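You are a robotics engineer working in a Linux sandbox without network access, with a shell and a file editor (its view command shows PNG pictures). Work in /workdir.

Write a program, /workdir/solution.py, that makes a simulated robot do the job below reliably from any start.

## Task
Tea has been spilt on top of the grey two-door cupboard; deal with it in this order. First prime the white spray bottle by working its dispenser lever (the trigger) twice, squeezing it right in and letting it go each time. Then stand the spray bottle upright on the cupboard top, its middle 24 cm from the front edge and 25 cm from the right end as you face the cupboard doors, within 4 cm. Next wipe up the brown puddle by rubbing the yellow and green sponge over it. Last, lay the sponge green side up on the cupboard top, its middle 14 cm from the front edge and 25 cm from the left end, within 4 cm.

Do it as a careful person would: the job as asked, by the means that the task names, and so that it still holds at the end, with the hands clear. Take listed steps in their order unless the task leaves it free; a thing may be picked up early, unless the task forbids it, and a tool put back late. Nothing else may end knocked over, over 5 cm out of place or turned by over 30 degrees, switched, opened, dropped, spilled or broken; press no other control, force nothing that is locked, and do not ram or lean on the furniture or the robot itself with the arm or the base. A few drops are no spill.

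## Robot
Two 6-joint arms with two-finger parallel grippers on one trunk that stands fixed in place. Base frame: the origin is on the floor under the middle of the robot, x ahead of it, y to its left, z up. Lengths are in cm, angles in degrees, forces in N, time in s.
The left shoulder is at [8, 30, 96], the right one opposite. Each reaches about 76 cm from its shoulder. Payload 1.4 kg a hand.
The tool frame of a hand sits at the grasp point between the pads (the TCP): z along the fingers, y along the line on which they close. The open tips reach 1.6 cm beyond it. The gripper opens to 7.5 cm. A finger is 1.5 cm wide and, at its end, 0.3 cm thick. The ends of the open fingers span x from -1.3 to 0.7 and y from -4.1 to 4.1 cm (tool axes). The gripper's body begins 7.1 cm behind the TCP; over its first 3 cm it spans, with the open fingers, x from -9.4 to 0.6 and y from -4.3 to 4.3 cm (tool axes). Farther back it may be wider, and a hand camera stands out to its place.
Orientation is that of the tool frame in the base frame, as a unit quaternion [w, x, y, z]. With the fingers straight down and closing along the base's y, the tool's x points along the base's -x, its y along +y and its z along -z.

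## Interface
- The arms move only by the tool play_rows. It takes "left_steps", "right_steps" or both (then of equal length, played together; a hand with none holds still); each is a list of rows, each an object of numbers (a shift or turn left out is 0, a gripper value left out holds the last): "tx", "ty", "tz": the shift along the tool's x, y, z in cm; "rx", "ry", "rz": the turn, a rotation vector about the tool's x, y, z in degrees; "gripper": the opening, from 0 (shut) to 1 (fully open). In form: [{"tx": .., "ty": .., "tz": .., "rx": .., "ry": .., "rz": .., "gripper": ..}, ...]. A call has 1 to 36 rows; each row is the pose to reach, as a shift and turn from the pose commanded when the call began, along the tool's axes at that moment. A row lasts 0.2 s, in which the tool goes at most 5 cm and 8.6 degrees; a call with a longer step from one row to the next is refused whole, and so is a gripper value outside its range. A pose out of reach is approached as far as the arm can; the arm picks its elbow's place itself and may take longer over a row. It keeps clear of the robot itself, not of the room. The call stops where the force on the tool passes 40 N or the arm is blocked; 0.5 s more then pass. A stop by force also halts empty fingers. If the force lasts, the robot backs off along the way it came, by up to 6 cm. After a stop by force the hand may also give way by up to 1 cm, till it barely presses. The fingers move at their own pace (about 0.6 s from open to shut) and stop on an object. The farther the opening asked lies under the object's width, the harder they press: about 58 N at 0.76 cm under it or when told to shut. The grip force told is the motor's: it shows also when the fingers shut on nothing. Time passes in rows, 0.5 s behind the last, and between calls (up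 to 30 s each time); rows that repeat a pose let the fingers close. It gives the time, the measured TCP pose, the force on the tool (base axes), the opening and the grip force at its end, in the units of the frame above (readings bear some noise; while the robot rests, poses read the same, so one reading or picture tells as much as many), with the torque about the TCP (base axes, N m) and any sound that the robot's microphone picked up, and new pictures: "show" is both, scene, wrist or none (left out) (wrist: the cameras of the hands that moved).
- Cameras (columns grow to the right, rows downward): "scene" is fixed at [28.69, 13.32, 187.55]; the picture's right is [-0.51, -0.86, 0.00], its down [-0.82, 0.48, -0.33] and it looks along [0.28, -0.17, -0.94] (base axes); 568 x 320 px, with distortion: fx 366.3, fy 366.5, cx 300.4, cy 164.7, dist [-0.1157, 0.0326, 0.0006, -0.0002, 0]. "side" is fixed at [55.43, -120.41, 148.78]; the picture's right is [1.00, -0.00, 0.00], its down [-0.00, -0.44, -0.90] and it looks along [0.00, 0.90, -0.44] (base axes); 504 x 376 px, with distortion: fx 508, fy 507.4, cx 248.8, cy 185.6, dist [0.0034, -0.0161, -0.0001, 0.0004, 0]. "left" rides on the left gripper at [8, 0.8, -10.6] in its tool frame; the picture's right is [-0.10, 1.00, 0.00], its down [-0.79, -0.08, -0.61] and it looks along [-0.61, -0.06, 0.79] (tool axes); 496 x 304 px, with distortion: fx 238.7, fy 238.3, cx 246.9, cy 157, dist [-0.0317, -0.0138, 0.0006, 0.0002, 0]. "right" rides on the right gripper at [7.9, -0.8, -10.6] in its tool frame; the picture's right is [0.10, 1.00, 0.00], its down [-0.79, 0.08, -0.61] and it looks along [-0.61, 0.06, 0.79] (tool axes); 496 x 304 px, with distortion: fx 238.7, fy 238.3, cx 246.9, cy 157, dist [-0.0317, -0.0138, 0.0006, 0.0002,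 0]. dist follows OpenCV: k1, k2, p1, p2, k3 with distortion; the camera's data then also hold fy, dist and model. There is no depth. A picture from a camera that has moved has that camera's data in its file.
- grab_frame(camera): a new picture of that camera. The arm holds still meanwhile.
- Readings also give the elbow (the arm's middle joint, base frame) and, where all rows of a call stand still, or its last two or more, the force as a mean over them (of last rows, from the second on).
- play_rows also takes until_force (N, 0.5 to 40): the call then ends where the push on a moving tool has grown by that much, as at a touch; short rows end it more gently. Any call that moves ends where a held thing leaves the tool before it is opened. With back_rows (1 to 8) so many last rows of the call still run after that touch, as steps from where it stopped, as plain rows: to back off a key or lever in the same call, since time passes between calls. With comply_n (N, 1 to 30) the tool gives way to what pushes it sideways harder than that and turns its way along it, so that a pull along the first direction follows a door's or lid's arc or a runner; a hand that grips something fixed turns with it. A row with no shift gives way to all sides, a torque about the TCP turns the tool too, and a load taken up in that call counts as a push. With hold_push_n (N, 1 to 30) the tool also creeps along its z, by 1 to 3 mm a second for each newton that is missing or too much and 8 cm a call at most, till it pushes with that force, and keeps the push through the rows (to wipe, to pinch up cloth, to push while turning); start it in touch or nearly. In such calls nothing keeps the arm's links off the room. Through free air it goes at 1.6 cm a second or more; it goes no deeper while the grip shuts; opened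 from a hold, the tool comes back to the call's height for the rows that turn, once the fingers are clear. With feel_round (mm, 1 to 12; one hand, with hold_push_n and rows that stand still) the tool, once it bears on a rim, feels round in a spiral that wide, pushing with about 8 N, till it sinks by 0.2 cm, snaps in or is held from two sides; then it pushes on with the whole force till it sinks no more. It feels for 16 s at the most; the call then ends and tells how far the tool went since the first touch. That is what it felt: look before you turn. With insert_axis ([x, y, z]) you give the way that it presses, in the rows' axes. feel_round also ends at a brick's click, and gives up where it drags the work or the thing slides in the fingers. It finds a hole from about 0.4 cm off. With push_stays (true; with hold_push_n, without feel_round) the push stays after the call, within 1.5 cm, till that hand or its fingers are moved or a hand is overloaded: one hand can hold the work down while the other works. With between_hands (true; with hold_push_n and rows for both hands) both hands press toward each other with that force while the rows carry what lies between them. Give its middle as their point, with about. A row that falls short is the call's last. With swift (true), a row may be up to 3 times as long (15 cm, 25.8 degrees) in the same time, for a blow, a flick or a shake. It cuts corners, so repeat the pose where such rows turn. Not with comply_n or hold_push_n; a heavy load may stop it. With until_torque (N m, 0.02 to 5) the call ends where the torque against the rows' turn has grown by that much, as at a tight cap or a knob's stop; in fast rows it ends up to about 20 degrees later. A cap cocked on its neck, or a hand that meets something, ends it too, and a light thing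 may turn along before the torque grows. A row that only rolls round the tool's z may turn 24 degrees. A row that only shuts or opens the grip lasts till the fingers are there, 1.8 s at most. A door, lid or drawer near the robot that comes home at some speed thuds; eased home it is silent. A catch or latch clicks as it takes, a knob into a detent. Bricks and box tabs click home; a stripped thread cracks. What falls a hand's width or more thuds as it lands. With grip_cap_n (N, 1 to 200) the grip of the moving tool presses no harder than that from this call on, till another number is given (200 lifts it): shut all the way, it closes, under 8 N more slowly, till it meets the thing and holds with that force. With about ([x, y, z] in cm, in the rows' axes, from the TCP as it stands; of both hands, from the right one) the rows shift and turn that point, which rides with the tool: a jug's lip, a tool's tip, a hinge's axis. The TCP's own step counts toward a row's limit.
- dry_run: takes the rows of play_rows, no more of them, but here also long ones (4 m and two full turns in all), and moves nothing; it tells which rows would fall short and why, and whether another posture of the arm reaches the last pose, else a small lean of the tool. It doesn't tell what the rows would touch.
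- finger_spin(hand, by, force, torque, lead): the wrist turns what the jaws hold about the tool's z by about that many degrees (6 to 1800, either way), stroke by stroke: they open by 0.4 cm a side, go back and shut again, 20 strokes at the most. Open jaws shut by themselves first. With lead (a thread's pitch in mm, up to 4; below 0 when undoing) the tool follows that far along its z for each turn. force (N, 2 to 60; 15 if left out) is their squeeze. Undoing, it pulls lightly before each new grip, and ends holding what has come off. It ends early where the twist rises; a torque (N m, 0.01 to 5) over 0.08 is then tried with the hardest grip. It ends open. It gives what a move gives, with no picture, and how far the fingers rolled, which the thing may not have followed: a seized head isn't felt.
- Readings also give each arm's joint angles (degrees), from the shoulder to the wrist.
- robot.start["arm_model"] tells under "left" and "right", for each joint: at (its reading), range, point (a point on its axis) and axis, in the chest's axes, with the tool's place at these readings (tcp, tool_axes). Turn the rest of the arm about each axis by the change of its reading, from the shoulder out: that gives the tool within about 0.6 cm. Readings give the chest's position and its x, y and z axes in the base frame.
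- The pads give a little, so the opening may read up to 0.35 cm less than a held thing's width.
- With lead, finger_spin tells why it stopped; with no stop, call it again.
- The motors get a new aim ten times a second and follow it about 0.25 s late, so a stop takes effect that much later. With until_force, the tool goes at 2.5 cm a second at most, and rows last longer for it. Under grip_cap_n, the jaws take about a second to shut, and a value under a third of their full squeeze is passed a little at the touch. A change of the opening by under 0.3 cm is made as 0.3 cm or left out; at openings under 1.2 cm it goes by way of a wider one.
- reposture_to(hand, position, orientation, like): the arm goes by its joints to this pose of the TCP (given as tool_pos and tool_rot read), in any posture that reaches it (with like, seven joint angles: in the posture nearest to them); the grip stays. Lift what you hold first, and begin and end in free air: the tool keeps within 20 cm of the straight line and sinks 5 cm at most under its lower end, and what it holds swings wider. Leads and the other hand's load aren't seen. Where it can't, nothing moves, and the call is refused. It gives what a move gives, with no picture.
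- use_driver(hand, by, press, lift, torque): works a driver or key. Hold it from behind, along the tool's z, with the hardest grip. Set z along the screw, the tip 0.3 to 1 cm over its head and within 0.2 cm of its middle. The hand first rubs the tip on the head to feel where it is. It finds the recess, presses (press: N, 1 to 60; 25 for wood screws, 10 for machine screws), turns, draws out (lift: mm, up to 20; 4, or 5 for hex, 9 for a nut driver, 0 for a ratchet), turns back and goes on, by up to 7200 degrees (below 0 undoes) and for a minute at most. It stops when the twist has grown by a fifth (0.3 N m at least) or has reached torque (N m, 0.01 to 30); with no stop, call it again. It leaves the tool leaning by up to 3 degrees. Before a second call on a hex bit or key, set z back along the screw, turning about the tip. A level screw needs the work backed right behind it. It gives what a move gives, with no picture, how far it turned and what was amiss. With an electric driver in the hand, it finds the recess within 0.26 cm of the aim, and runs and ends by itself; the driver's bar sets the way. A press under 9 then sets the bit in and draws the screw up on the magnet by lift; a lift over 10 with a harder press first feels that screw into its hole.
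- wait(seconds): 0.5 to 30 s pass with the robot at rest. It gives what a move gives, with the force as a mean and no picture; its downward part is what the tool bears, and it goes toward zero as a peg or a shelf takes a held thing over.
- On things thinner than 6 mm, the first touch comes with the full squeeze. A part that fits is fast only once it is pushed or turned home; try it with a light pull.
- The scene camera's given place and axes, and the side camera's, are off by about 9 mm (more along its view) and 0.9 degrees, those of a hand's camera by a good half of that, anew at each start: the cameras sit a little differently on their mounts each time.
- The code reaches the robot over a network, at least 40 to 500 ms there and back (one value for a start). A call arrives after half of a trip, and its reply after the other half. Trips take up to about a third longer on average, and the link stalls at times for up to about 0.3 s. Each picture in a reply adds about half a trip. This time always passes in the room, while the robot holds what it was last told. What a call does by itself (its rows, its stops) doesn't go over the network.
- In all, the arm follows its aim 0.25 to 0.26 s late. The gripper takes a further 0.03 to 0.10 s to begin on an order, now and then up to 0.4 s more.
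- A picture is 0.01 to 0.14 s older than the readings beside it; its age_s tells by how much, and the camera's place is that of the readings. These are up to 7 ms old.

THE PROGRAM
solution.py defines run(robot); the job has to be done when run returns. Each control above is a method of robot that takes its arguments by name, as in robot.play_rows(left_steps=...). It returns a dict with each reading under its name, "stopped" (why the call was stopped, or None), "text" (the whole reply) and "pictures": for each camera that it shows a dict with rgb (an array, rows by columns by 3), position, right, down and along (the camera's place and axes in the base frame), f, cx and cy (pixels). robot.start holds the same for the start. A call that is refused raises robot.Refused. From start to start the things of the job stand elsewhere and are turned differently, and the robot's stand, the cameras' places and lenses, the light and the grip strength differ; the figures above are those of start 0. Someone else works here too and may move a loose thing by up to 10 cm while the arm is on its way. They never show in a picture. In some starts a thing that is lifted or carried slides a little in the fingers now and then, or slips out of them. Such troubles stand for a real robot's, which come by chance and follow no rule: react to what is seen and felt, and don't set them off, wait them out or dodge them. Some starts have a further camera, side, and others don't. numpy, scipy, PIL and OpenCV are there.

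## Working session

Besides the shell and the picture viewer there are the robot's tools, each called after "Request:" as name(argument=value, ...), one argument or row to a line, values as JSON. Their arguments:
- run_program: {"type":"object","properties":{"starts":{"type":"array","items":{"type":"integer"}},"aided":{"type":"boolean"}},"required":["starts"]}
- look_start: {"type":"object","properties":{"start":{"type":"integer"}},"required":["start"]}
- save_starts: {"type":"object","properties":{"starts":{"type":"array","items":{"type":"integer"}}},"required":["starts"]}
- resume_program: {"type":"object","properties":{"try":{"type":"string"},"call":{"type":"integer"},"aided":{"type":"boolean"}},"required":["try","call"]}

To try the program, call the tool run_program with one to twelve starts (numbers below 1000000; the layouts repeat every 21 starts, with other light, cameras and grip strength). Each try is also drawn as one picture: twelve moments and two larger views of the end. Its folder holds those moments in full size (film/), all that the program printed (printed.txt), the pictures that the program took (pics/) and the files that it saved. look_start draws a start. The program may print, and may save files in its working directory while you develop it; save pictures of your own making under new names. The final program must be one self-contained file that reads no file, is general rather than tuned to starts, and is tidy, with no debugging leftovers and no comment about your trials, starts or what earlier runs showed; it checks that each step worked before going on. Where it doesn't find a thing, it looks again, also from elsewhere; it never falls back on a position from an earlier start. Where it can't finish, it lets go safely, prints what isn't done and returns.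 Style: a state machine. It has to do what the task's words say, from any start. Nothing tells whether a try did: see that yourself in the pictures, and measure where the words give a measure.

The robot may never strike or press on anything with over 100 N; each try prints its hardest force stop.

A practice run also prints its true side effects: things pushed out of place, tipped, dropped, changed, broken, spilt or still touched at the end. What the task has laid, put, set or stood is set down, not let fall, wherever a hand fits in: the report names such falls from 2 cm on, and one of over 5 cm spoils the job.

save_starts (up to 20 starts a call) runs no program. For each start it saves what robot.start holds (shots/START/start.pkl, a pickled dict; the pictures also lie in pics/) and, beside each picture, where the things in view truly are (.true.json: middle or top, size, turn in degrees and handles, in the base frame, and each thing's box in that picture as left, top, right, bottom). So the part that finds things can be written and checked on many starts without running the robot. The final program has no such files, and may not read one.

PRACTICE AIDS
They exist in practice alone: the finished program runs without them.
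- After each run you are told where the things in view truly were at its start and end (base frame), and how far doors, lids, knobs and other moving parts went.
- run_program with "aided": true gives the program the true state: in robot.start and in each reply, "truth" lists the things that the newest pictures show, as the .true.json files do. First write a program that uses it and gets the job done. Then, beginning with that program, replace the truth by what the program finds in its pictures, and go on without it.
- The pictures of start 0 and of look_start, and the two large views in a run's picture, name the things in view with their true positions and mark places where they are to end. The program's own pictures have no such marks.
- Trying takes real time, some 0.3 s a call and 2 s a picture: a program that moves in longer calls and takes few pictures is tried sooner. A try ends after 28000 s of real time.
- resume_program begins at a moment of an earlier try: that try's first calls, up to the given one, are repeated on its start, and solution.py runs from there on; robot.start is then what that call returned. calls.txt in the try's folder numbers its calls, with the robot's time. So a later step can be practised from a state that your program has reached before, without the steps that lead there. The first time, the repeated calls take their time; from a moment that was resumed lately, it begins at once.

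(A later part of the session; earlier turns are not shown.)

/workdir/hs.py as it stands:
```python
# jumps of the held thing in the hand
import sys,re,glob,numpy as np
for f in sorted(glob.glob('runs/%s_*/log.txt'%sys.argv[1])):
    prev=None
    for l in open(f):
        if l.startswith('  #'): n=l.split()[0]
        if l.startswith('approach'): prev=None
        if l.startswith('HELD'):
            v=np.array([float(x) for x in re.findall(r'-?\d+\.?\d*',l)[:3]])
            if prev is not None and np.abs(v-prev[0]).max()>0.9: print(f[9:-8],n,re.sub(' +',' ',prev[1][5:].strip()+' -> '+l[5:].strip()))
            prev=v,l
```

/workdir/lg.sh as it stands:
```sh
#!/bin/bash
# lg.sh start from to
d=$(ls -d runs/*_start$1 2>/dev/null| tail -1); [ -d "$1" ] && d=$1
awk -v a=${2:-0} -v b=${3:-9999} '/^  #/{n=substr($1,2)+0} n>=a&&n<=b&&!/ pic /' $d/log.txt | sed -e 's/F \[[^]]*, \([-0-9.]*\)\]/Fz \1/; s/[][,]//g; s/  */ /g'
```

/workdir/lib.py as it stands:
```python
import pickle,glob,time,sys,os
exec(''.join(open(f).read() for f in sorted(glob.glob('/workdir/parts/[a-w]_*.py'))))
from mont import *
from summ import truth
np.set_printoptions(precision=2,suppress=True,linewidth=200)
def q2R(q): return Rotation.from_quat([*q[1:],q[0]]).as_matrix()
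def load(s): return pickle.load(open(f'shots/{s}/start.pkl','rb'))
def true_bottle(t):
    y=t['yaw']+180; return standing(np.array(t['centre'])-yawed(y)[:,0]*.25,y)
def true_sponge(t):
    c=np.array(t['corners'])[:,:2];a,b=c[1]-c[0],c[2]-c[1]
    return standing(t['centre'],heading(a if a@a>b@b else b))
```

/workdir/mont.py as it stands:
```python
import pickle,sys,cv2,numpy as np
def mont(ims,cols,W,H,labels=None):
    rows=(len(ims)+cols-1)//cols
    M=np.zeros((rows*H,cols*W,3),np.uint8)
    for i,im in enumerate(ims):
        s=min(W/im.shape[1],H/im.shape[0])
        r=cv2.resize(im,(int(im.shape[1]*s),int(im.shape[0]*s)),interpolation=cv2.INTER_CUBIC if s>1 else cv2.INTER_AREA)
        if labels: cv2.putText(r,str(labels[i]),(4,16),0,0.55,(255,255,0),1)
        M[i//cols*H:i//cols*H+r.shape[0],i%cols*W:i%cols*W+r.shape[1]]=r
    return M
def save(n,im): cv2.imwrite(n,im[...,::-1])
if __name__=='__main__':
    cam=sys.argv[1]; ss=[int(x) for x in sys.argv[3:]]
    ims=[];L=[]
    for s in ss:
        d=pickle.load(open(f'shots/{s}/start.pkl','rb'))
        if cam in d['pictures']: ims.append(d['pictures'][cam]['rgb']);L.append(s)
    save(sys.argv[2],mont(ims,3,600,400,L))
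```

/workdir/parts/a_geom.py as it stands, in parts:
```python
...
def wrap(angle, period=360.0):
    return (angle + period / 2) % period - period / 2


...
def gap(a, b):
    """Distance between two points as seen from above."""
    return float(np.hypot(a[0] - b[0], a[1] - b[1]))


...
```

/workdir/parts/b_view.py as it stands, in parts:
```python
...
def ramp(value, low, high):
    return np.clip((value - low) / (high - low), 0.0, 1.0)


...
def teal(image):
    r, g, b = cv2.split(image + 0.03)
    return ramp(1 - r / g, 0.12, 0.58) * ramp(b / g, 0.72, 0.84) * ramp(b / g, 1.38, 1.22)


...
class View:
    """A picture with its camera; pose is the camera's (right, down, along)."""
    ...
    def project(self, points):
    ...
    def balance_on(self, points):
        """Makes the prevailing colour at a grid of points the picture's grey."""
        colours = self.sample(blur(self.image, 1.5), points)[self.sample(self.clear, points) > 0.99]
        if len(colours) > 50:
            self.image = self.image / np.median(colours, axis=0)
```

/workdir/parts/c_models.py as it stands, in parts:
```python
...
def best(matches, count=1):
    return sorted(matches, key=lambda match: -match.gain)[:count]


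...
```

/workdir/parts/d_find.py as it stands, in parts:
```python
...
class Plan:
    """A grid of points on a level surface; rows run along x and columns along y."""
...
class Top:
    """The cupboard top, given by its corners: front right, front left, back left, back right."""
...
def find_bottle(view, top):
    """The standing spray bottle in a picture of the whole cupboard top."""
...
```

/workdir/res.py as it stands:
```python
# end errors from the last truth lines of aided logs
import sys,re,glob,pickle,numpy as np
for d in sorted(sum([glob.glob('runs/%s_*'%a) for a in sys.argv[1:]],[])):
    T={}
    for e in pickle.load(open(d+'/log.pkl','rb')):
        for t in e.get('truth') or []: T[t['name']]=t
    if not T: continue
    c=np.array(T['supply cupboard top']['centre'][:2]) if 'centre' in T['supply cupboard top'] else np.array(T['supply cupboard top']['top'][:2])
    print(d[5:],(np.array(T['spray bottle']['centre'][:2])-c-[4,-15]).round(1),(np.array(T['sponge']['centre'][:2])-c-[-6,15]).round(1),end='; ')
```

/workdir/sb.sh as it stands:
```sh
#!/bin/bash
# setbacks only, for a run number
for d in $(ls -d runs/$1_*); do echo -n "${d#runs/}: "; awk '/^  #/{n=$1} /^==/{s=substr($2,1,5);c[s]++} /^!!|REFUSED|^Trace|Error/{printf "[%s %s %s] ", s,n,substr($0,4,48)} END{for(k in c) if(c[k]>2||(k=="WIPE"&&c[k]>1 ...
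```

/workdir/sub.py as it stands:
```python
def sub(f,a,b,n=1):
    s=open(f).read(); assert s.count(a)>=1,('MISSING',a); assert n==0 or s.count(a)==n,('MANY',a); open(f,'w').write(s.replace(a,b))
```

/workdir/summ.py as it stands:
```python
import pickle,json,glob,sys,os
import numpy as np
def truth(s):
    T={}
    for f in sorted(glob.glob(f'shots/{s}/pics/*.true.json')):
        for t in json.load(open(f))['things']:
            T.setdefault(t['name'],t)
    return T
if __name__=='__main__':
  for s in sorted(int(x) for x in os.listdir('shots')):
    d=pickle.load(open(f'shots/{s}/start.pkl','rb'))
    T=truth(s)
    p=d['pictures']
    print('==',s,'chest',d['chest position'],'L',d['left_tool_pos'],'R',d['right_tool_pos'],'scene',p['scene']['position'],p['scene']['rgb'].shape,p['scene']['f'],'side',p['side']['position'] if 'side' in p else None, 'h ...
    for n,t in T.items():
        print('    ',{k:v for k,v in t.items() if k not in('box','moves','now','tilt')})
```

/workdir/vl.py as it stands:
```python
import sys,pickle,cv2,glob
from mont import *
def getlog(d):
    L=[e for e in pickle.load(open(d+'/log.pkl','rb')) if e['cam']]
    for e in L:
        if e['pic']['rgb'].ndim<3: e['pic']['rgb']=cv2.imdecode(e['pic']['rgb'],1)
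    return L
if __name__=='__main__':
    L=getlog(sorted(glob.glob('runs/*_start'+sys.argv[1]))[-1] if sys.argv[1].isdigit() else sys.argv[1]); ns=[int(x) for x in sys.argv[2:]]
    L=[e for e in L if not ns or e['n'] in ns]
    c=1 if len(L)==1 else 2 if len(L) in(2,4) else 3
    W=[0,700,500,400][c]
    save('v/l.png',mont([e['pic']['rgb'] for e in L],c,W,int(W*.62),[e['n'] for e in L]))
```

Request:
run_program(
  starts=[26,27,28,29,30,31,32,33,34,35,36,37],
  aided=true,
)

```text
start 26: the program ran to its end; ended at 268 s after 176 calls; force stops 0; side effects: none; picture: runs/021_start26/film.png
truly, at the start (base frame, cm): spray bottle trigger middle [54.9, 9.7, 102.5], turned to -0.0 degrees (shut 0.0, open 20.0); spray bottle middle [55.8, 6.1, 93.5], turned -76.0 degrees; supply cupboard top top [69.8, -10.0, 80.0], turned -90.0 degrees; sponge middle [59.9, -23.2, 81.6]; mug middle [78.0, -43.0, 84.7], turned 180.0 degrees; filled water bottle middle [82.8, 25.0, 91.0], turned -180.0 degrees
truly, at the end (base frame, cm): spray bottle trigger middle [75.0, -21.4, 102.5], turned to -0.0 degrees (shut 0.0, open 20.0); spray bottle middle [74.2, -24.9, 93.5], turned -103.0 degrees; supply cupboard top top [69.8, -10.0, 80.0], turned -90.0 degrees; sponge middle [63.6, 3.3, 81.6]; bottle cap middle [82.8, 25.0, 101.6], turned 180.0 degrees
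truly, parts that move: spray bottle trigger turns from 0 (shut) to 20 (open) degrees: -0 at the start, -0 to 20 on the way, -0 at the end; right supply cupboard door turns from 0 (shut) to 108 (open) degrees: 0 at the start, 0 to 0 on the way, 0 at the end; left supply cupboard door turns from 0 (shut) to 108 (open) degrees: 0 at the start, 0 to 0 on the way, 0 at the end

start 27: the program ran to its end; ended at 310 s after 240 calls; force stops 0; side effects: none; picture: runs/021_start27/film.png
truly, at the start (base frame, cm): spray bottle trigger middle [61.8, 11.6, 102.5], turned to -0.0 degrees (shut 0.0, open 20.0); spray bottle middle [59.3, 9.0, 93.5], turned -135.0 degrees; supply cupboard top top [69.8, -5.0, 80.0], turned -90.0 degrees; sponge middle [57.4, -28.4, 81.6]; mug middle [78.0, -38.0, 84.7], turned 180.0 degrees; filled water bottle middle [82.8, 30.0, 91.0], turned -180.0 degrees
truly, at the end (base frame, cm): spray bottle trigger middle [77.2, -19.6, 102.5], turned to -0.0 degrees (shut 0.0, open 20.0); spray bottle middle [73.6, -20.4, 93.5], turned -167.0 degrees; supply cupboard top top [69.8, -5.0, 80.0], turned -90.0 degrees; sponge middle [64.5, 9.1, 81.6]; bottle cap middle [82.8, 30.0, 101.6], turned 180.0 degrees
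truly, parts that move: spray bottle trigger turns from 0 (shut) to 20 (open) degrees: -0 at the start, -0 to 20 on the way, -0 at the end; right supply cupboard door turns from 0 (shut) to 108 (open) degrees: 0 at the start, 0 to 0 on the way, 0 at the end; left supply cupboard door turns from 0 (shut) to 108 (open) degrees: 0 at the start, 0 to 0 on the way, 0 at the end
Stopped because the spray bottle is out of reach. Not done: standing the spray bottle in its place.

start 28: the program ran to its end; ended at 297 s after 201 calls; force stops 0; side effects: none; picture: runs/021_start28/film.png
truly, at the start (base frame, cm): spray bottle trigger middle [57.9, 7.4, 102.5], turned to -0.0 degrees (shut 0.0, open 20.0); spray bottle middle [59.0, 10.9, 93.5], turned 72.0 degrees; supply cupboard top top [69.8, -5.0, 80.0], turned -90.0 degrees; sponge middle [61.1, -19.8, 81.6]; mug middle [78.0, -38.0, 84.7], turned 180.0 degrees; filled water bottle middle [82.8, 30.0, 91.0], turned -180.0 degrees
truly, at the end (base frame, cm): spray bottle trigger middle [69.7, -20.9, 102.5], turned to -0.0 degrees (shut 0.0, open 20.0); spray bottle middle [73.4, -21.1, 93.5], turned -2.0 degrees; supply cupboard top top [69.8, -5.0, 80.0], turned -90.0 degrees; sponge middle [64.3, 9.6, 81.6]; bottle cap middle [82.8, 30.0, 101.6], turned 180.0 degrees
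truly, parts that move: spray bottle trigger turns from 0 (shut) to 20 (open) degrees: -0 at the start, -0 to 20 on the way, -0 at the end; right supply cupboard door turns from 0 (shut) to 108 (open) degrees: 0 at the start, 0 to 0 on the way, 0 at the end; left supply cupboard door turns from 0 (shut) to 108 (open) degrees: 0 at the start, 0 to 0 on the way, 0 at the end

start 29: the program ran to its end; ended at 321 s after 222 calls; force stops 0; side effects: none; picture: runs/021_start29/film.png
truly, at the start (base frame, cm): spray bottle trigger middle [50.9, 18.1, 102.5], turned to -0.0 degrees (shut 0.0, open 20.0); spray bottle middle [54.4, 16.9, 93.5], turned -20.0 degrees; supply cupboard top top [69.8, 0.0, 80.0], turned -90.0 degrees; sponge middle [60.2, -22.3, 81.6]; mug middle [78.0, -33.0, 84.7], turned 180.0 degrees; filled water bottle middle [82.8, 35.0, 91.0], turned -180.0 degrees
truly, at the end (base frame, cm): spray bottle trigger middle [73.6, -10.6, 102.5], turned to -0.0 degrees (shut 0.0, open 20.0); spray bottle middle [74.7, -14.1, 93.5], turned -73.0 degrees; supply cupboard top top [69.8, 0.0, 80.0], turned -90.0 degrees; sponge middle [64.1, 15.5, 81.6]; bottle cap middle [82.8, 35.0, 101.6], turned 180.0 degrees
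truly, parts that move: spray bottle trigger turns from 0 (shut) to 20 (open) degrees: -0 at the start, -0 to 20 on the way, -0 at the end; right supply cupboard door turns from 0 (shut) to 108 (open) degrees: 0 at the start, 0 to 0 on the way, 0 at the end; left supply cupboard door turns from 0 (shut) to 108 (open) degrees: 0 at the start, 0 to 0 on the way, 0 at the end

start 30: the program ran to its end; ended at 297 s after 181 calls; force stops 0; side effects: none; picture: runs/021_start30/film.png
truly, at the start (base frame, cm): spray bottle trigger middle [60.8, 17.0, 102.5], turned to -0.0 degrees (shut 0.0, open 20.0); spray bottle middle [60.3, 13.3, 93.5], turned -98.0 degrees; supply cupboard top top [69.8, -5.0, 80.0], turned -90.0 degrees; sponge middle [60.1, -25.7, 81.6]; mug middle [78.0, -38.0, 84.7], turned 180.0 degrees; filled water bottle middle [82.8, 30.0, 91.0], turned -180.0 degrees
truly, at the end (base frame, cm): spray bottle trigger middle [74.1, -15.6, 102.5], turned to -0.0 degrees (shut 0.0, open 20.0); spray bottle middle [74.2, -19.2, 93.5], turned -90.0 degrees; supply cupboard top top [69.8, -5.0, 80.0], turned -90.0 degrees; sponge middle [63.8, 9.7, 81.6]; bottle cap middle [82.8, 30.0, 101.6], turned 180.0 degrees; mug middle [78.0, -38.0, 84.7], turned 180.0 degrees
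truly, parts that move: spray bottle trigger turns from 0 (shut) to 20 (open) degrees: -0 at the start, -0 to 20 on the way, -0 at the end; right supply cupboard door turns from 0 (shut) to 108 (open) degrees: 0 at the start, 0 to 0 on the way, 0 at the end; left supply cupboard door turns from 0 (shut) to 108 (open) degrees: 0 at the start, 0 to 0 on the way, 0 at the end

start 31: the program ran to its end; ended at 254 s after 191 calls; force stops 0; side effects: none; picture: runs/021_start31/film.png
truly, at the start (base frame, cm): spray bottle trigger middle [60.3, 21.2, 102.5], turned to -0.0 degrees (shut 0.0, open 20.0); spray bottle middle [60.2, 17.5, 93.5], turned -91.0 degrees; supply cupboard top top [69.8, 0.0, 80.0], turned -90.0 degrees; sponge middle [56.8, -24.6, 81.6]; mug middle [78.0, -33.0, 84.7], turned 180.0 degrees; filled water bottle middle [82.8, 35.0, 91.0], turned -180.0 degrees
truly, at the end (base frame, cm): spray bottle trigger middle [78.5, -13.6, 102.5], turned to -0.0 degrees (shut 0.0, open 20.0); spray bottle middle [75.4, -15.5, 93.5], turned -149.0 degrees; supply cupboard top top [69.8, 0.0, 80.0], turned -90.0 degrees; sponge middle [64.3, 14.5, 81.6]; bottle cap middle [82.8, 35.0, 101.6], turned 180.0 degrees; mug middle [78.0, -33.0, 84.7], turned 180.0 degrees
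truly, parts that move: spray bottle trigger turns from 0 (shut) to 20 (open) degrees: -0 at the start, -0 to 20 on the way, -0 at the end; right supply cupboard door turns from 0 (shut) to 108 (open) degrees: 0 at the start, 0 to 0 on the way, 0 at the end; left supply cupboard door turns from 0 (shut) to 108 (open) degrees: 0 at the start, 0 to 0 on the way, 0 at the end

start 32: the program ran to its end; ended at 312 s after 224 calls; force stops 0; side effects: none; picture: runs/021_start32/film.png
truly, at the start (base frame, cm): spray bottle trigger middle [65.5, 10.1, 102.5], turned to -0.0 degrees (shut 0.0, open 20.0); spray bottle middle [63.4, 13.1, 93.5], turned 124.0 degrees; supply cupboard top top [69.8, 0.0, 80.0], turned -90.0 degrees; sponge middle [58.4, -26.0, 81.6]; mug middle [78.0, -33.0, 84.7], turned 180.0 degrees; filled water bottle middle [82.8, 35.0, 91.0], turned -180.0 degrees
truly, at the end (base frame, cm): spray bottle trigger middle [75.9, -18.2, 102.5], turned to -0.0 degrees (shut 0.0, open 20.0); spray bottle middle [74.7, -14.7, 93.5], turned 108.0 degrees; supply cupboard top top [69.8, 0.0, 80.0], turned -90.0 degrees; sponge middle [64.2, 13.6, 81.6]; bottle cap middle [82.8, 35.0, 101.6], turned 180.0 degrees; filled water bottle middle [82.8, 35.0, 91.0], turned -180.0 degrees
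truly, parts that move: spray bottle trigger turns from 0 (shut) to 20 (open) degrees: -0 at the start, -0 to 20 on the way, -0 at the end; right supply cupboard door turns from 0 (shut) to 108 (open) degrees: 0 at the start, 0 to 0 on the way, 0 at the end; left supply cupboard door turns from 0 (shut) to 108 (open) degrees: 0 at the start, 0 to 0 on the way, 0 at the end

start 33: the program ran to its end; ended at 489 s after 262 calls; force stops 0; side effects: none; picture: runs/021_start33/film.png
truly, at the start (base frame, cm): spray bottle trigger middle [63.5, 11.1, 102.5], turned to -0.0 degrees (shut 0.0, open 20.0); spray bottle middle [60.5, 8.9, 93.5], turned -145.0 degrees; supply cupboard top top [69.8, -5.0, 80.0], turned -90.0 degrees; sponge middle [59.3, -24.0, 81.6]; mug middle [78.0, -38.0, 84.7], turned 180.0 degrees; filled water bottle middle [82.8, 30.0, 91.0], turned -180.0 degrees
truly, at the end (base frame, cm): spray bottle trigger middle [79.3, -19.7, 102.5], turned to -0.0 degrees (shut 0.0, open 20.0); spray bottle middle [75.7, -20.5, 93.5], turned -167.0 degrees; supply cupboard top top [69.8, -5.0, 80.0], turned -90.0 degrees; sponge middle [64.5, 8.5, 81.6]; bottle cap middle [82.8, 30.0, 101.6], turned 180.0 degrees
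truly, parts that move: spray bottle trigger turns from 0 (shut) to 20 (open) degrees: -0 at the start, -0 to 20 on the way, -0 at the end; right supply cupboard door turns from 0 (shut) to 108 (open) degrees: 0 at the start, 0 to 0 on the way, 0 at the end; left supply cupboard door turns from 0 (shut) to 108 (open) degrees: 0 at the start, 0 to 0 on the way, 0 at the end

start 34: the program ran to its end; ended at 283 s after 179 calls; force stops 0; side effects: none; picture: runs/021_start34/film.png
truly, at the start (base frame, cm): spray bottle trigger middle [58.0, 3.6, 102.5], turned to -0.0 degrees (shut 0.0, open 20.0); spray bottle middle [54.4, 2.9, 93.5], turned -169.0 degrees; supply cupboard top top [69.8, -10.0, 80.0], turned -90.0 degrees; sponge middle [58.1, -37.9, 81.6]; mug middle [78.0, -43.0, 84.7], turned 180.0 degrees; filled water bottle middle [82.8, 25.0, 91.0], turned -180.0 degrees
truly, at the end (base frame, cm): spray bottle trigger middle [78.0, -24.8, 102.5], turned to -0.0 degrees (shut 0.0, open 20.0); spray bottle middle [74.4, -25.0, 93.5], turned -176.0 degrees; supply cupboard top top [69.8, -10.0, 80.0], turned -90.0 degrees; sponge middle [64.3, 4.1, 81.6]; bottle cap middle [82.8, 25.0, 101.6], turned 180.0 degrees; mug middle [78.0, -43.0, 84.7], turned 180.0 degrees
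truly, parts that move: spray bottle trigger turns from 0 (shut) to 20 (open) degrees: -0 at the start, -0 to 20 on the way, -0 at the end; right supply cupboard door turns from 0 (shut) to 108 (open) degrees: 0 at the start, 0 to 0 on the way, 0 at the end; left supply cupboard door turns from 0 (shut) to 108 (open) degrees: 0 at the start, 0 to 0 on the way, 0 at the end

start 35: the program ran to its end; ended at 344 s after 223 calls; force stops 0; side effects: none; picture: runs/021_start35/film.png
truly, at the start (base frame, cm): spray bottle trigger middle [58.9, 17.6, 102.5], turned to -0.0 degrees (shut 0.0, open 20.0); spray bottle middle [55.2, 17.1, 93.5], turned -173.0 degrees; supply cupboard top top [69.8, 0.0, 80.0], turned -90.0 degrees; sponge middle [57.1, -14.8, 81.6]; mug middle [78.0, -33.0, 84.7], turned 180.0 degrees; filled water bottle middle [82.8, 35.0, 91.0], turned -180.0 degrees
truly, at the end (base frame, cm): spray bottle trigger middle [74.4, -19.9, 102.5], turned to -0.0 degrees (shut 0.0, open 20.0); spray bottle middle [74.0, -16.2, 93.5], turned 97.0 degrees; supply cupboard top top [69.8, 0.0, 80.0], turned -90.0 degrees; sponge middle [63.9, 14.4, 81.6]; bottle cap middle [82.8, 35.0, 101.6], turned 180.0 degrees; mug middle [78.0, -33.0, 84.7], turned 180.0 degrees; filled water bottle middle [82.8, 35.0, 91.0], turned -180.0 degrees
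truly, parts that move: spray bottle trigger turns from 0 (shut) to 20 (open) degrees: -0 at the start, -0 to 20 on the way, -0 at the end; right supply cupboard door turns from 0 (shut) to 108 (open) degrees: 0 at the start, 0 to 0 on the way, 0 at the end; left supply cupboard door turns from 0 (shut) to 108 (open) degrees: 0 at the start, 0 to 0 on the way, 0 at the end

start 36: the program ran to its end; ended at 275 s after 192 calls; force stops 0; side effects: none; picture: runs/021_start36/film.png
truly, at the start (base frame, cm): spray bottle trigger middle [64.1, 16.9, 102.5], turned to -0.0 degrees (shut 0.0, open 20.0); spray bottle middle [60.7, 15.5, 93.5], turned -157.0 degrees; supply cupboard top top [69.8, 0.0, 80.0], turned -90.0 degrees; sponge middle [64.3, -27.2, 81.6]; mug middle [78.0, -33.0, 84.7], turned 180.0 degrees; filled water bottle middle [82.8, 35.0, 91.0], turned -180.0 degrees
truly, at the end (base frame, cm): spray bottle trigger middle [78.6, -15.1, 102.5], turned to -0.0 degrees (shut 0.0, open 20.0); spray bottle middle [74.9, -15.1, 93.5], turned -180.0 degrees; supply cupboard top top [69.8, 0.0, 80.0], turned -90.0 degrees; sponge middle [64.0, 14.2, 81.6]; bottle cap middle [82.8, 35.0, 101.6], turned 180.0 degrees; filled water bottle middle [82.8, 35.0, 91.0], turned -180.0 degrees
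truly, parts that move: spray bottle trigger turns from 0 (shut) to 20 (open) degrees: -0 at the start, -0 to 20 on the way, -0 at the end; right supply cupboard door turns from 0 (shut) to 108 (open) degrees: 0 at the start, 0 to 0 on the way, 0 at the end; left supply cupboard door turns from 0 (shut) to 108 (open) degrees: 0 at the start, 0 to 0 on the way, 0 at the end

start 37: the program ran to its end; ended at 310 s after 186 calls; force stops 0; side effects: none; picture: runs/021_start37/film.png
truly, at the start (base frame, cm): spray bottle trigger middle [55.0, 11.2, 102.5], turned to -0.0 degrees (shut 0.0, open 20.0); spray bottle middle [57.2, 8.2, 93.5], turned -54.0 degrees; supply cupboard top top [69.8, -10.0, 80.0], turned -90.0 degrees; sponge middle [57.6, -32.4, 81.6]; mug middle [78.0, -43.0, 84.7], turned 180.0 degrees; filled water bottle middle [82.8, 25.0, 91.0], turned -180.0 degrees
truly, at the end (base frame, cm): spray bottle trigger middle [74.1, -21.4, 102.5], turned to -0.0 degrees (shut 0.0, open 20.0); spray bottle middle [74.2, -25.1, 93.5], turned -89.0 degrees; supply cupboard top top [69.8, -10.0, 80.0], turned -90.0 degrees; sponge middle [64.0, 4.6, 81.6]; bottle cap middle [82.8, 25.0, 101.6], turned 180.0 degrees
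truly, parts that move: spray bottle trigger turns from 0 (shut) to 20 (open) degrees: -0 at the start, -0 to 20 on the way, -0 at the end; right supply cupboard door turns from 0 (shut) to 108 (open) degrees: 0 at the start, 0 to 0 on the way, 0 at the end; left supply cupboard door turns from 0 (shut) to 108 (open) degrees: 0 at the start, 0 to 0 on the way, 0 at the end
```

```bash
cd /workdir && ./sb.sh 021; python res.py 021; echo; python hs.py 021; grep -c "^draw " runs/021*/log.txt | cut -d/ -f2,3 | tr '\n' ' '; grep -c "^draw_off" runs/021*/log.txt | cut -d: -f2 | tr '\n' ' '; grep -E "^(survey spray|==|!!)" runs/021_start27/log.txt | cut -c1-150 | head -30
```

```text
021_start27: [REVIE #226 the spray bottle is out of reach] [REVIE #228 the spray bottle is out of reach] [REVIE #230 the spray bottle is out of reach] [REVIE #232 the spray bottle is out of reach] [REVIE #234 the spray bottle is out of reach] [REVIE #236 the spray bottle i
021_start32: [STAND #63 the spray bottle has slid in the fingers] STAND*3 
021_start33: [PRIME #11 the spray bottle is not where it was] [STAND #59 stopped in row 4 (right hand): the held thing le] [STAND #81 the spray bottle is not where it was] [STAND #106 stopped in row 5 (right hand): the held thing le] [STAND #115 the spray bottle is not whe
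021_start26 [0.4 0.1] [-0.2 -1.7]; 021_start27 [-0.2 -0.4] [ 0.7 -0.9]; 021_start28 [-0.4 -1.1] [ 0.5 -0.4]; 021_start29 [0.9 0.9] [0.3 0.5]; 021_start30 [0.4 0.8] [ 0.  -0.3]; 021_start31 [ 1.6 -0.5] [ 0.5 -0.5]; 021_start32 [0.9 0.3] [ 0.4 -1.4]; 021_start33 [ 1.9 -0.5] [ 0.7 -1.5]; 021_start34 [0.6 0. ] [ 0.5 -0.9]; 021_start35 [ 0.2 -1.2] [ 0.1 -0.6]; 021_start36 [ 1.1 -0.1] [ 0.2 -0.8]; 021_start37 [ 0.4 -0.1] [ 0.2 -0.4]; 
start26 #60 [ 0.65 0.15 -5.71] yaw77 tilt0 [80.0, 107.0] w 3.01 -> [ 0.53 0.08 -6.9 ] yaw78 tilt0 [80.6, 107.7] w 3.1
start32 #63 [ 0.92 -0.1 -6.26] yaw-89 tilt2 [81.6, 108.8] w 3.04 -> [ 0.12 0.3 -8.9 ] yaw-98 tilt5 [79.9, 107.4] w 3.23
021_start26/log.txt:4 021_start27/log.txt:4 021_start28/log.txt:4 021_start29/log.txt:6 021_start30/log.txt:4 021_start31/log.txt:4 021_start32/log.txt:4 021_start33/log.txt:4 021_start34/log.txt:4 021_start35/log.txt:4 021_start36/log.txt:4 021_start37/log.txt:4 2 2 2 3 2 2 2 2 2 2 2 2 == PREPARE
survey spray bottle (60.3 8.5 80.0 y44) shift [0. 0.] top [71.72 -6.43] trueB(59.3 9.0 foot80.0 y45 t0) trueS(57.4 -28.4 81.6 top83.2 y70)
== PRIME
survey spray bottle (60.4 8.6 80.0 y45) shift [0. 0.] top [71.72 -6.43] trueB(59.3 9.0 foot80.0 y45 t0) trueS(57.4 -28.4 81.6 top83.2 y70)
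== STAND_BOTTLE
survey spray bottle (58.9 8.5 80.0 y43) shift [-1.35  0.17] top [70.38 -6.26] trueB(59.2 8.7 foot80.0 y43 t0) trueS(57.4 -28.4 81.6 top83.2 y70)
survey spray bottle (58.9 8.5 80.0 y43) shift [-1.35  0.17] top [70.38 -6.26] trueB(59.2 8.7 foot80.0 y43 t0) trueS(57.4 -28.4 81.6 top83.2 y70)
== STAND_BOTTLE
survey spray bottle None shift [-1.34  0.33] top [70.38 -6.1 ] trueB(74.6 -21.2 foot80.0 y-4 t0) trueS(57.4 -28.4 81.6 top83.2 y70)
== FIND_TEA
survey spray bottle (85.4 -13.8 80.0 y62) shift [-1.34  0.33] top [70.38 -6.1 ] trueB(74.6 -21.2 foot80.0 y-4 t0) trueS(57.4 -28.4 81.6 top83.2 y70)
== WIPE
== LAY_SPONGE
== LAY_SPONGE
== REVIEW
survey spray bottle None shift [-2.18  0.97] top [69.55 -5.46] trueB(74.6 -21.2 foot80.0 y-4 t0) trueS(64.5 9.1 81.6 top83.2 y-16)
survey spray bottle None shift [-2.18  0.97] top [69.55 -5.46] trueB(74.6 -21.2 foot80.0 y-4 t0) trueS(64.5 9.1 81.6 top83.2 y-16)
== LAY_SPONGE
== REVIEW
survey spray bottle (84.1 -10.7 80.0 y63) shift [-2.18  0.97] top [69.55 -5.46] trueB(73.6 -20.4 foot80.0 y13 t0) trueS(64.5 9.1 81.6 top83.2 y-16)
survey spray bottle (84.0 -10.7 80.0 y64) shift [-2.18  0.97] top [69.55 -5.46] trueB(73.6 -20.4 foot80.0 y13 t0) trueS(64.5 9.1 81.6 top83.2 y-16)
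!! the spray bottle is out of reach
== REVIEW
survey spray bottle (84.0 -10.7 80.0 y64) shift [-2.18  0.97] top [69.55 -5.46] trueB(73.6 -20.4 foot80.0 y13 t0) trueS(64.5 9.1 81.6 top83.2 y-16)
survey spray bottle (84.0 -10.8 80.0 y64) shift [-2.18  0.97] top [69.55 -5.46] trueB(73.6 -20.4 foot80.0 y13 t0) trueS(64.5 9.1 81.6 top83.2 y-16)
!! the spray bottle is out of reach
== REVIEW
survey spray bottle (84.0 -10.8 80.0 y64) shift [-2.18  0.97] top [69.55 -5.46] trueB(73.6 -20.4 foot80.0 y13 t0) trueS(64.5 9.1 81.6 top83.2 y-16)
survey spray bottle (84.1 -10.7 80.0 y63) shift [-2.18  0.97] top [69.55 -5.46] trueB(73.6 -20.4 foot80.0 y13 t0) trueS(64.5 9.1 81.6 top83.2 y-16)
!! the spray bottle is out of reach
```

```bash
cd /workdir && grep -B3 -E "^survey spray bottle (None|\(8)" runs/021_start27/log.txt | grep -E "pic|quality" | head -12 | tr '\n' ' '; cat > tb.py <<'E'
from lib import *
from vl import getlog
ims=[]
for a in sys.argv[1:]:
    d,n=a.split(':');e=[e for e in getlog('runs/'+d) if e['n']==int(n)][0]
    v=View(e['pic']);v.balance_on(Plan((55, -35), (90, 35), cell=1.0).points)
    t=[t for t in e['truth'] if t['name']=='spray bottle'][0];c=v.project(np.array(t['centre'])).astype(int)
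    w=np.s_[max(c[1]-40,0):c[1]+40,c[0]-40:c[0]+40]
    ims+=[np.clip(v.image[w]*130,0,255).astype(np.uint8),(np.dstack([teal(v.image),ramp(v.image.min(axis=2), 1.05, 1.6),0*teal(v.image)])[w]*255).astype(np.uint8)]
save('v/l.png',mont(ims,4,240,240,['']*len(ims)))
E
n=$(grep -B3 -E "^survey spray bottle None" runs/021_start27/log.txt | grep pic | head -1 | awk '{print substr($1,2)}'); python tb.py 021_start27:$n 021_start27:226
```

```text
  #75 pic scene    quality 0.4 (85.4 -13.7 80.0 y61)   #76 pic side   #77 pic scene   #189 pic scene    quality 0.4 (84.6 -13.1 80.0 y62)   #191 pic scene    quality 0.4 (84.6 -13.1 80.0 y62)   #225 pic scene   #226 pic scene   #227 pic scene   #228 pic scene 
```

View /workdir/v/l.png

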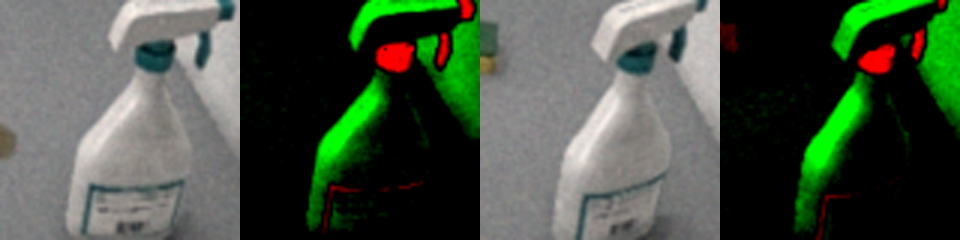

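```bash
cd /workdir && ./lg.sh 33 6 12 | cut -c1-170;  ./lg.sh 33 52 83 | sed 's/trueS.*//' | cut -c1-190
```

```text
survey spray bottle (59.1 8.8 80.0 y70) shift 0. 0. top 69.82 -5.12 trueB(60.5 8.9 foot80.0 y35 t0) trueS(59.3 -24.0 81.6 top83.2 y5)
survey sponge (59.4 -24.0 80.0 y4) shift 0. 0. top 69.82 -5.12 trueB(60.5 8.9 foot80.0 y35 t0) trueS(59.3 -24.0 81.6 top83.2 y5)
tea 49.6@63.0-7.1
== PRIME
survey spray bottle (59.1 8.9 80.0 y70) shift 0. 0. top 69.82 -5.12 trueB(60.5 8.9 foot80.0 y35 t0) trueS(59.3 -24.0 81.6 top83.2 y5)
approach spray bottle left psi-98 az-28 pitch-0 lean0 slack8.5
 #10 t17.5 L n8 41.39 19.59 98.63 az-28 p0 Fz 3.0 w 7.5 0.0 
near spray bottle (60.6 8.2 78.7 y36) trueB(60.5 8.9 foot80.0 y35 t0) trueS(59.3 -24.0 81.6 top83.2 y5)
!! the spray bottle is not where it was
 #12 t20.7 L n6 37.04 21.98 98.75 az-28 p-0 Fz 0.2 w 7.5 0.1 
 #52 t89.9 R n2 56.74 6.1 98.29 az33 p2 Fz 0.6 w 4.99 0.1 
 #53 t92.0 R n5 60.1 7.93 98.28 az33 p2 Fz 0.4 w 4.99 0.0 
 #54 t93.6 R n2 60.09 7.97 98.32 az33 p2 Fz 0.4 w 3.1 57.6 
HELD 0.83 0.33 -4.82 yaw-0 tilt0 80.0 107.0 w 3.1
rim -0.5
 #56 t97.7 R n11 60.08 7.86 98.84 az33 p4 Fz -9.3 w 3.1 56.7 
 #57 t99.8 R n5 60.0 7.84 98.98 az33 p4 Fz -9.0 w 3.1 57.0 
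 #58 t101.9 R n5 59.87 8.04 99.56 az33 p3 Fz -7.5 w 3.1 56.6 
 #59 t104.2 R n4 60.0 7.73 113.74 az33 p-18 Fz 0.1 w 0.0 40.8 stopped in row 4 (right hand): the held thing left the tool; the commanded pose is now the measured one 
!! stopped in row 4 (right hand): the held thing left the tool; the commanded pose is now the measured one
near spray bottle None trueB(60.7 8.7 foot80.0 y33 t0) 
 #60 t105.8 R n2 59.98 7.76 113.74 az33 p-18 Fz -0.9 w 4.99 0.1 
 #61 t108.6 R n9 50.81 1.75 113.47 az33 p-18 Fz 1.4 w 4.99 0.0 
 #62 t112.3 R n13 40.97 -35.86 108.21 az-0 p-0 Fz -2.3 w 4.99 0.0 
 #63 t114.0 R n2 40.96 -35.91 108.21 az-0 p-0 Fz -0.9 w 7.5 0.2 
== STAND_BOTTLE
survey spray bottle (60.5 8.2 80.0 y72) shift 1.25 -0.61 top 71.07 -5.74 trueB(60.7 8.7 foot80.0 y33 t0) 
 quality 0.38 (59.2 18.2 80.0 y-82)
 #66 t118.7 L n7 40.96 21.6 100.04 az-10 p-0 Fz 3.8 w 7.5 0.0 
 #68 t122.0 L n7 40.95 35.47 107.98 az-1 p0 Fz -1.2 w 7.5 0.2 
 quality 
 #69 t124.8 L n9 40.72 13.52 100.23 az-25 p0 Fz 1.4 w 7.5 0.1 
 #71 t128.4 L n9 40.95 35.65 107.71 az-0 p0 Fz -2.4 w 7.5 0.0 
 quality 
 #72 t130.9 R n7 41.08 -21.76 99.63 az10 p0 Fz 3.0 w 7.5 0.0 
 #74 t134.0 R n7 41.0 -36.08 107.67 az0 p0 Fz -1.8 w 7.5 0.0 
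 quality 
 #75 t136.9 R n9 40.91 -13.87 99.89 az25 p0 Fz -0.1 w 7.5 0.0 
 #77 t140.6 R n9 40.97 -36.06 107.77 az0 p0 Fz -1.5 w 7.5 0.0 
 quality 
near spray bottle (60.5 8.2 80.0 y72) trueB(60.7 8.7 foot80.0 y33 t0) 
survey sponge (60.6 -24.6 80.0 y4) shift 1.25 -0.61 top 71.07 -5.74 trueB(60.7 8.7 foot80.0 y33 t0) 
survey spray bottle (60.5 8.1 80.0 y72) shift 1.25 -0.61 top 71.07 -5.74 trueB(60.7 8.7 foot80.0 y33 t0) 
approach spray bottle right psi-75 az-3 pitch2 lean0 slack5.5
 #80 t146.9 R n15 40.03 9.06 98.86 az-3 p2 Fz 0.6 w 7.5 0.2 
near spray bottle (61.0 8.6 79.8 y33) trueB(60.7 8.7 foot80.0 y33 t0) 
!! the spray bottle is not where it was
 #82 t150.5 R n9 29.0 9.49 99.01 az-3 p2 Fz 0.1 w 7.5 0.0 
 #83 t154.9 R n16 41.19 -36.24 107.75 az0 p1 Fz -2.1 w 7.5 0.0 
== STAND_BOTTLE
```

```bash
cd /workdir && ./lg.sh 33 99 107 | sed 's/trueS.*//' | cut -c1-150; ls shots | wc -l; cat > mkds.py <<'E'
# dataset of distinct scene/side pictures of the bottle
from lib import *
from vl import getlog
D=[]
for d in sorted(glob.glob('runs/0[0-9]*')):
    if d<'runs/010' or not os.path.exists(d+'/log.pkl'): continue
    seen=[];txt=open(d+'/log.txt').read().split('\n');want=set()
    for l in txt:
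        if l.startswith('  #'): n=int(l.split()[0][1:])
        if l.startswith('survey spray') or 'pic side' in l: want.add(n)
    for e in getlog(d):
        T={t['name']:t for t in e['truth'] or []}
        if e['n'] not in want or 'spray bottle' not in T or 'supply cupboard top' not in T or T['spray bottle']['tilt']>2: continue
        B=true_bottle(T['spray bottle'])
        if any(c==e['cam'] and gap(b.p,B.p)<2 and abs(wrap(b.yaw-B.yaw))<10 for c,b in seen): continue
        seen.append((e['cam'],B));t=T['supply cupboard top']
        D.append(dict(id=d[5:]+':%d'%e['n'],cam=e['cam'],pic=e['pic'],B=(B.p,B.yaw),c=t.get('centre') or t['top']))
for s in sorted(os.listdir('shots')):
    st=load(s)
    for cam in ('scene','side'):
        if cam not in st['pictures']: continue
        import json;T=json.load(open(glob.glob(f'shots/{s}/pics/*{cam}.true.json')[0]));T=T['things'] if isinstance(T,dict) else T;T={t['name']:t for t in T}
        if 'spray bottle' not in T: continue
        B=true_bottle(T['spray bottle']);t=T['supply cupboard top']
        D.append(dict(id='shot'+s,cam=cam,pic=st['pictures'][cam],B=(B.p,B.yaw),c=t.get('centre') or t['top']))
pickle.dump(D,open('ds_b.pkl','wb'));print(Counter((d['cam'],d['id'][:4]=='shot') for d in D))
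E
python mkds.py
cat > tfb.py <<'E'
from lib import *
from multiprocessing import Pool
cv2.setNumThreads(1)
D=[d for d in pickle.load(open('ds_b.pkl','rb')) if d['cam']==sys.argv[1]]
_acc=accepted
def accepted(m,q):
    global Q;Q=best(m)[0].quality if m else 0
    return _acc(m,q)
def job(d):
    v=View(d['pic']);v.balance_on(Plan((55, -35), (90, 35), cell=1.0).points)
    top=Top(np.array(d['c'][:2])+[[-20,-40],[-20,40],[20,40],[20,-40]]);t=time.time()
    f=find_bottle(v,top)
    return d['id'],f and np.r_[(f.p-d['B'][0])[:2],wrap(f.yaw-d['B'][1])],round(Q,2),round(wrap(d['B'][1])),time.time()-t
R=Pool(2).map(job,D)
ok=lambda r:r[1] is not None and np.hypot(*r[1][:2])<5 and abs(r[1][2])<12
G=[r for r in R if ok(r)];print(len(G),len(R),'std',np.std([r[1] for r in G],0),'Q',np.percentile([r[2] for r in G],[0,2,10,50]),'t',np.mean([r[4] for r in R]))
for r in R:
    if not ok(r): print(*r[:4])
E
OMP_NUM_THREADS=1 python tfb.py scene
```

```text
 #99 t179.5 R n2 60.36 7.89 98.44 az33 p2 Fz 1.1 w 3.07 57.1 
HELD 0.7 0.27 -4.94 yaw0 tilt1 80.0 107.0 w 3.07
rim -0.35
 #101 t183.6 R n11 60.28 7.73 99.0 az33 p4 Fz -10.0 w 3.07 57.1 
 #102 t185.6 R n5 60.23 7.7 99.05 az33 p4 Fz -9.6 w 3.07 56.5 
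 #103 t187.7 R n5 60.26 7.84 99.77 az33 p3 Fz -10.9 w 3.07 56.6 
 #104 t189.6 R n4 60.29 7.89 100.57 az33 p2 Fz -11.8 w 3.07 56.3 
HELD 0.81 0.32 -5.47 yaw1 tilt1 81.5 108.7 w 3.07
rim -0.2
carry to (75.2 -20.6 80.0 y15) load 9.1
 #106 t192.8 R n6 62.23 3.67 112.14 az30 p-16 Fz -0.1 w 0.0 28.4 stopped in row 5 (right hand): the held thing left the tool; the commanded pose is no
!! stopped in row 5 (right hand): the held thing left the tool; the commanded pose is now the measured one
near spray bottle None trueB(60.9 8.2 foot80.0 y33 t0) 
 #107 t194.7 R n2 62.21 3.76 112.13 az30 p-16 Fz -0.6 w 5.02 0.1 
60
Counter({('scene', False): 125, ('scene', True): 60, ('side', True): 60, ('side', False): 5})multiprocessing.pool.RemoteTraceback: 
"""
Traceback (most recent call last):
  File "/workdir/tfb.py", line 13, in job
    return d['id'],f and np.r_[(f.p-d['B'][0])[:2],wrap(f.yaw-d['B'][1])],round(Q,2),round(wrap(d['B'][1])),time.time()-t
                                                                                ^
NameError: name 'Q' is not defined
"""

The above exception was the direct cause of the following exception:

Traceback (most recent call last):
  File "/workdir/tfb.py", line 14, in <module>
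    R=Pool(2).map(job,D)
NameError: name 'Q' is not defined
```

```bash
cd /workdir && sed -i 's/^def job(d):/import lib;lib.accepted=accepted\ndef job(d):/' tfb.py && OMP_NUM_THREADS=1 python tfb.py scene;  OMP_NUM_THREADS=1 python tfb.py side
```

```text
174 185 std [1.13 1.38 2.85] Q [0.52 0.59 0.66 0.83] t 0.25908132501550624
010_start12:73 [  1.44   1.66 -17.65] 0.59 21
013_start7:86 [-1.11  0.7  13.63] 0.77 -119
013_start7:138 [-1.12  1.02 15.84] 0.68 -133
017_start11:75 None 0 -89
021_start27:75 None 0.4 -4
021_start27:225 [12.88  8.8  50.33] 0.43 13
021_start28:80 [-0.18  0.97 22.67] 0.63 178
021_start33:6 [-1.21 -0.   35.39] 0.64 35
021_start33:157 [-0.8   0.4  52.75] 0.45 13
shot25 [ 2.79 -4.21 -0.14] 0.55 46
shot33 [-1.18  0.03 34.72] 0.64 35
37 65 std [1.01 2.03 5.67] Q [0.48 0.49 0.53 0.69] t 0.3274890092703012
021_start33:65 None 0.38 33
shot1 [-0.2  -1.3  24.66] 0.45 -152
shot12 [ -2.57   2.6  -80.33] 0.5 35
shot13 [  0.03  -3.53 -98.44] 0.43 11
shot16 [ 3.97  5.28 15.78] 0.83 126
shot2 [ -1.14   2.42 -20.43] 0.68 119
shot21 [ 0.56  0.92 33.77] 0.44 59
shot22 None 0.27 -152
shot26 [ -0.59   0.74 -12.69] 0.62 104
shot28 [-0.33  5.25 17.26] 0.71 -108
shot29 [-0.29  1.41 16.51] 0.72 160
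shot33 None 0.39 35
shot34 [ 1.13 -6.3   0.65] 0.56 11
shot35 [   0.96    0.51 -102.07] 0.5 7
shot36 [ -0.58   4.04 -18.76] 0.55 23
shot42 [ 0.4  -1.17 16.71] 0.43 59
shot43 [ -1.33   1.93 -26.28] 0.6 -152
shot44 [ -1.18   9.98 -18.04] 0.68 119
shot48 [-1.75  0.09 36.43] 0.55 45
shot5 [-0.25 -8.42 -6.61] 0.78 104
shot50 [ 0.66 -1.67 18.76] 0.73 160
shot54 [-0.95  2.55 46.42] 0.56 35
shot57 None 0.38 23
shot58 [ -1.95  -2.13 -14.72] 0.49 126
shot59 None 0.37 10
shot7 [-1.57 -7.38 13.95] 0.73 -108
shot8 [ 0.22  0.98 23.17] 0.67 160
shot9 [-0.42 -7.14  5.37] 0.79 82
```

```bash
cd /workdir && python - <<'E'
from sub import sub
sub('tb.py',"c=v.project(np.array(t['centre']))","c=v.project(np.array(t['centre'])+[0,0,4])")
sub('tb.py',"mont(ims,4,240,240","mont(ims,6,180,180")
E
python tb.py 017_start11:75 021_start33:6 021_start33:157 021_start28:80 010_start12:73 013_start7:138
```

```text
(no output)
```

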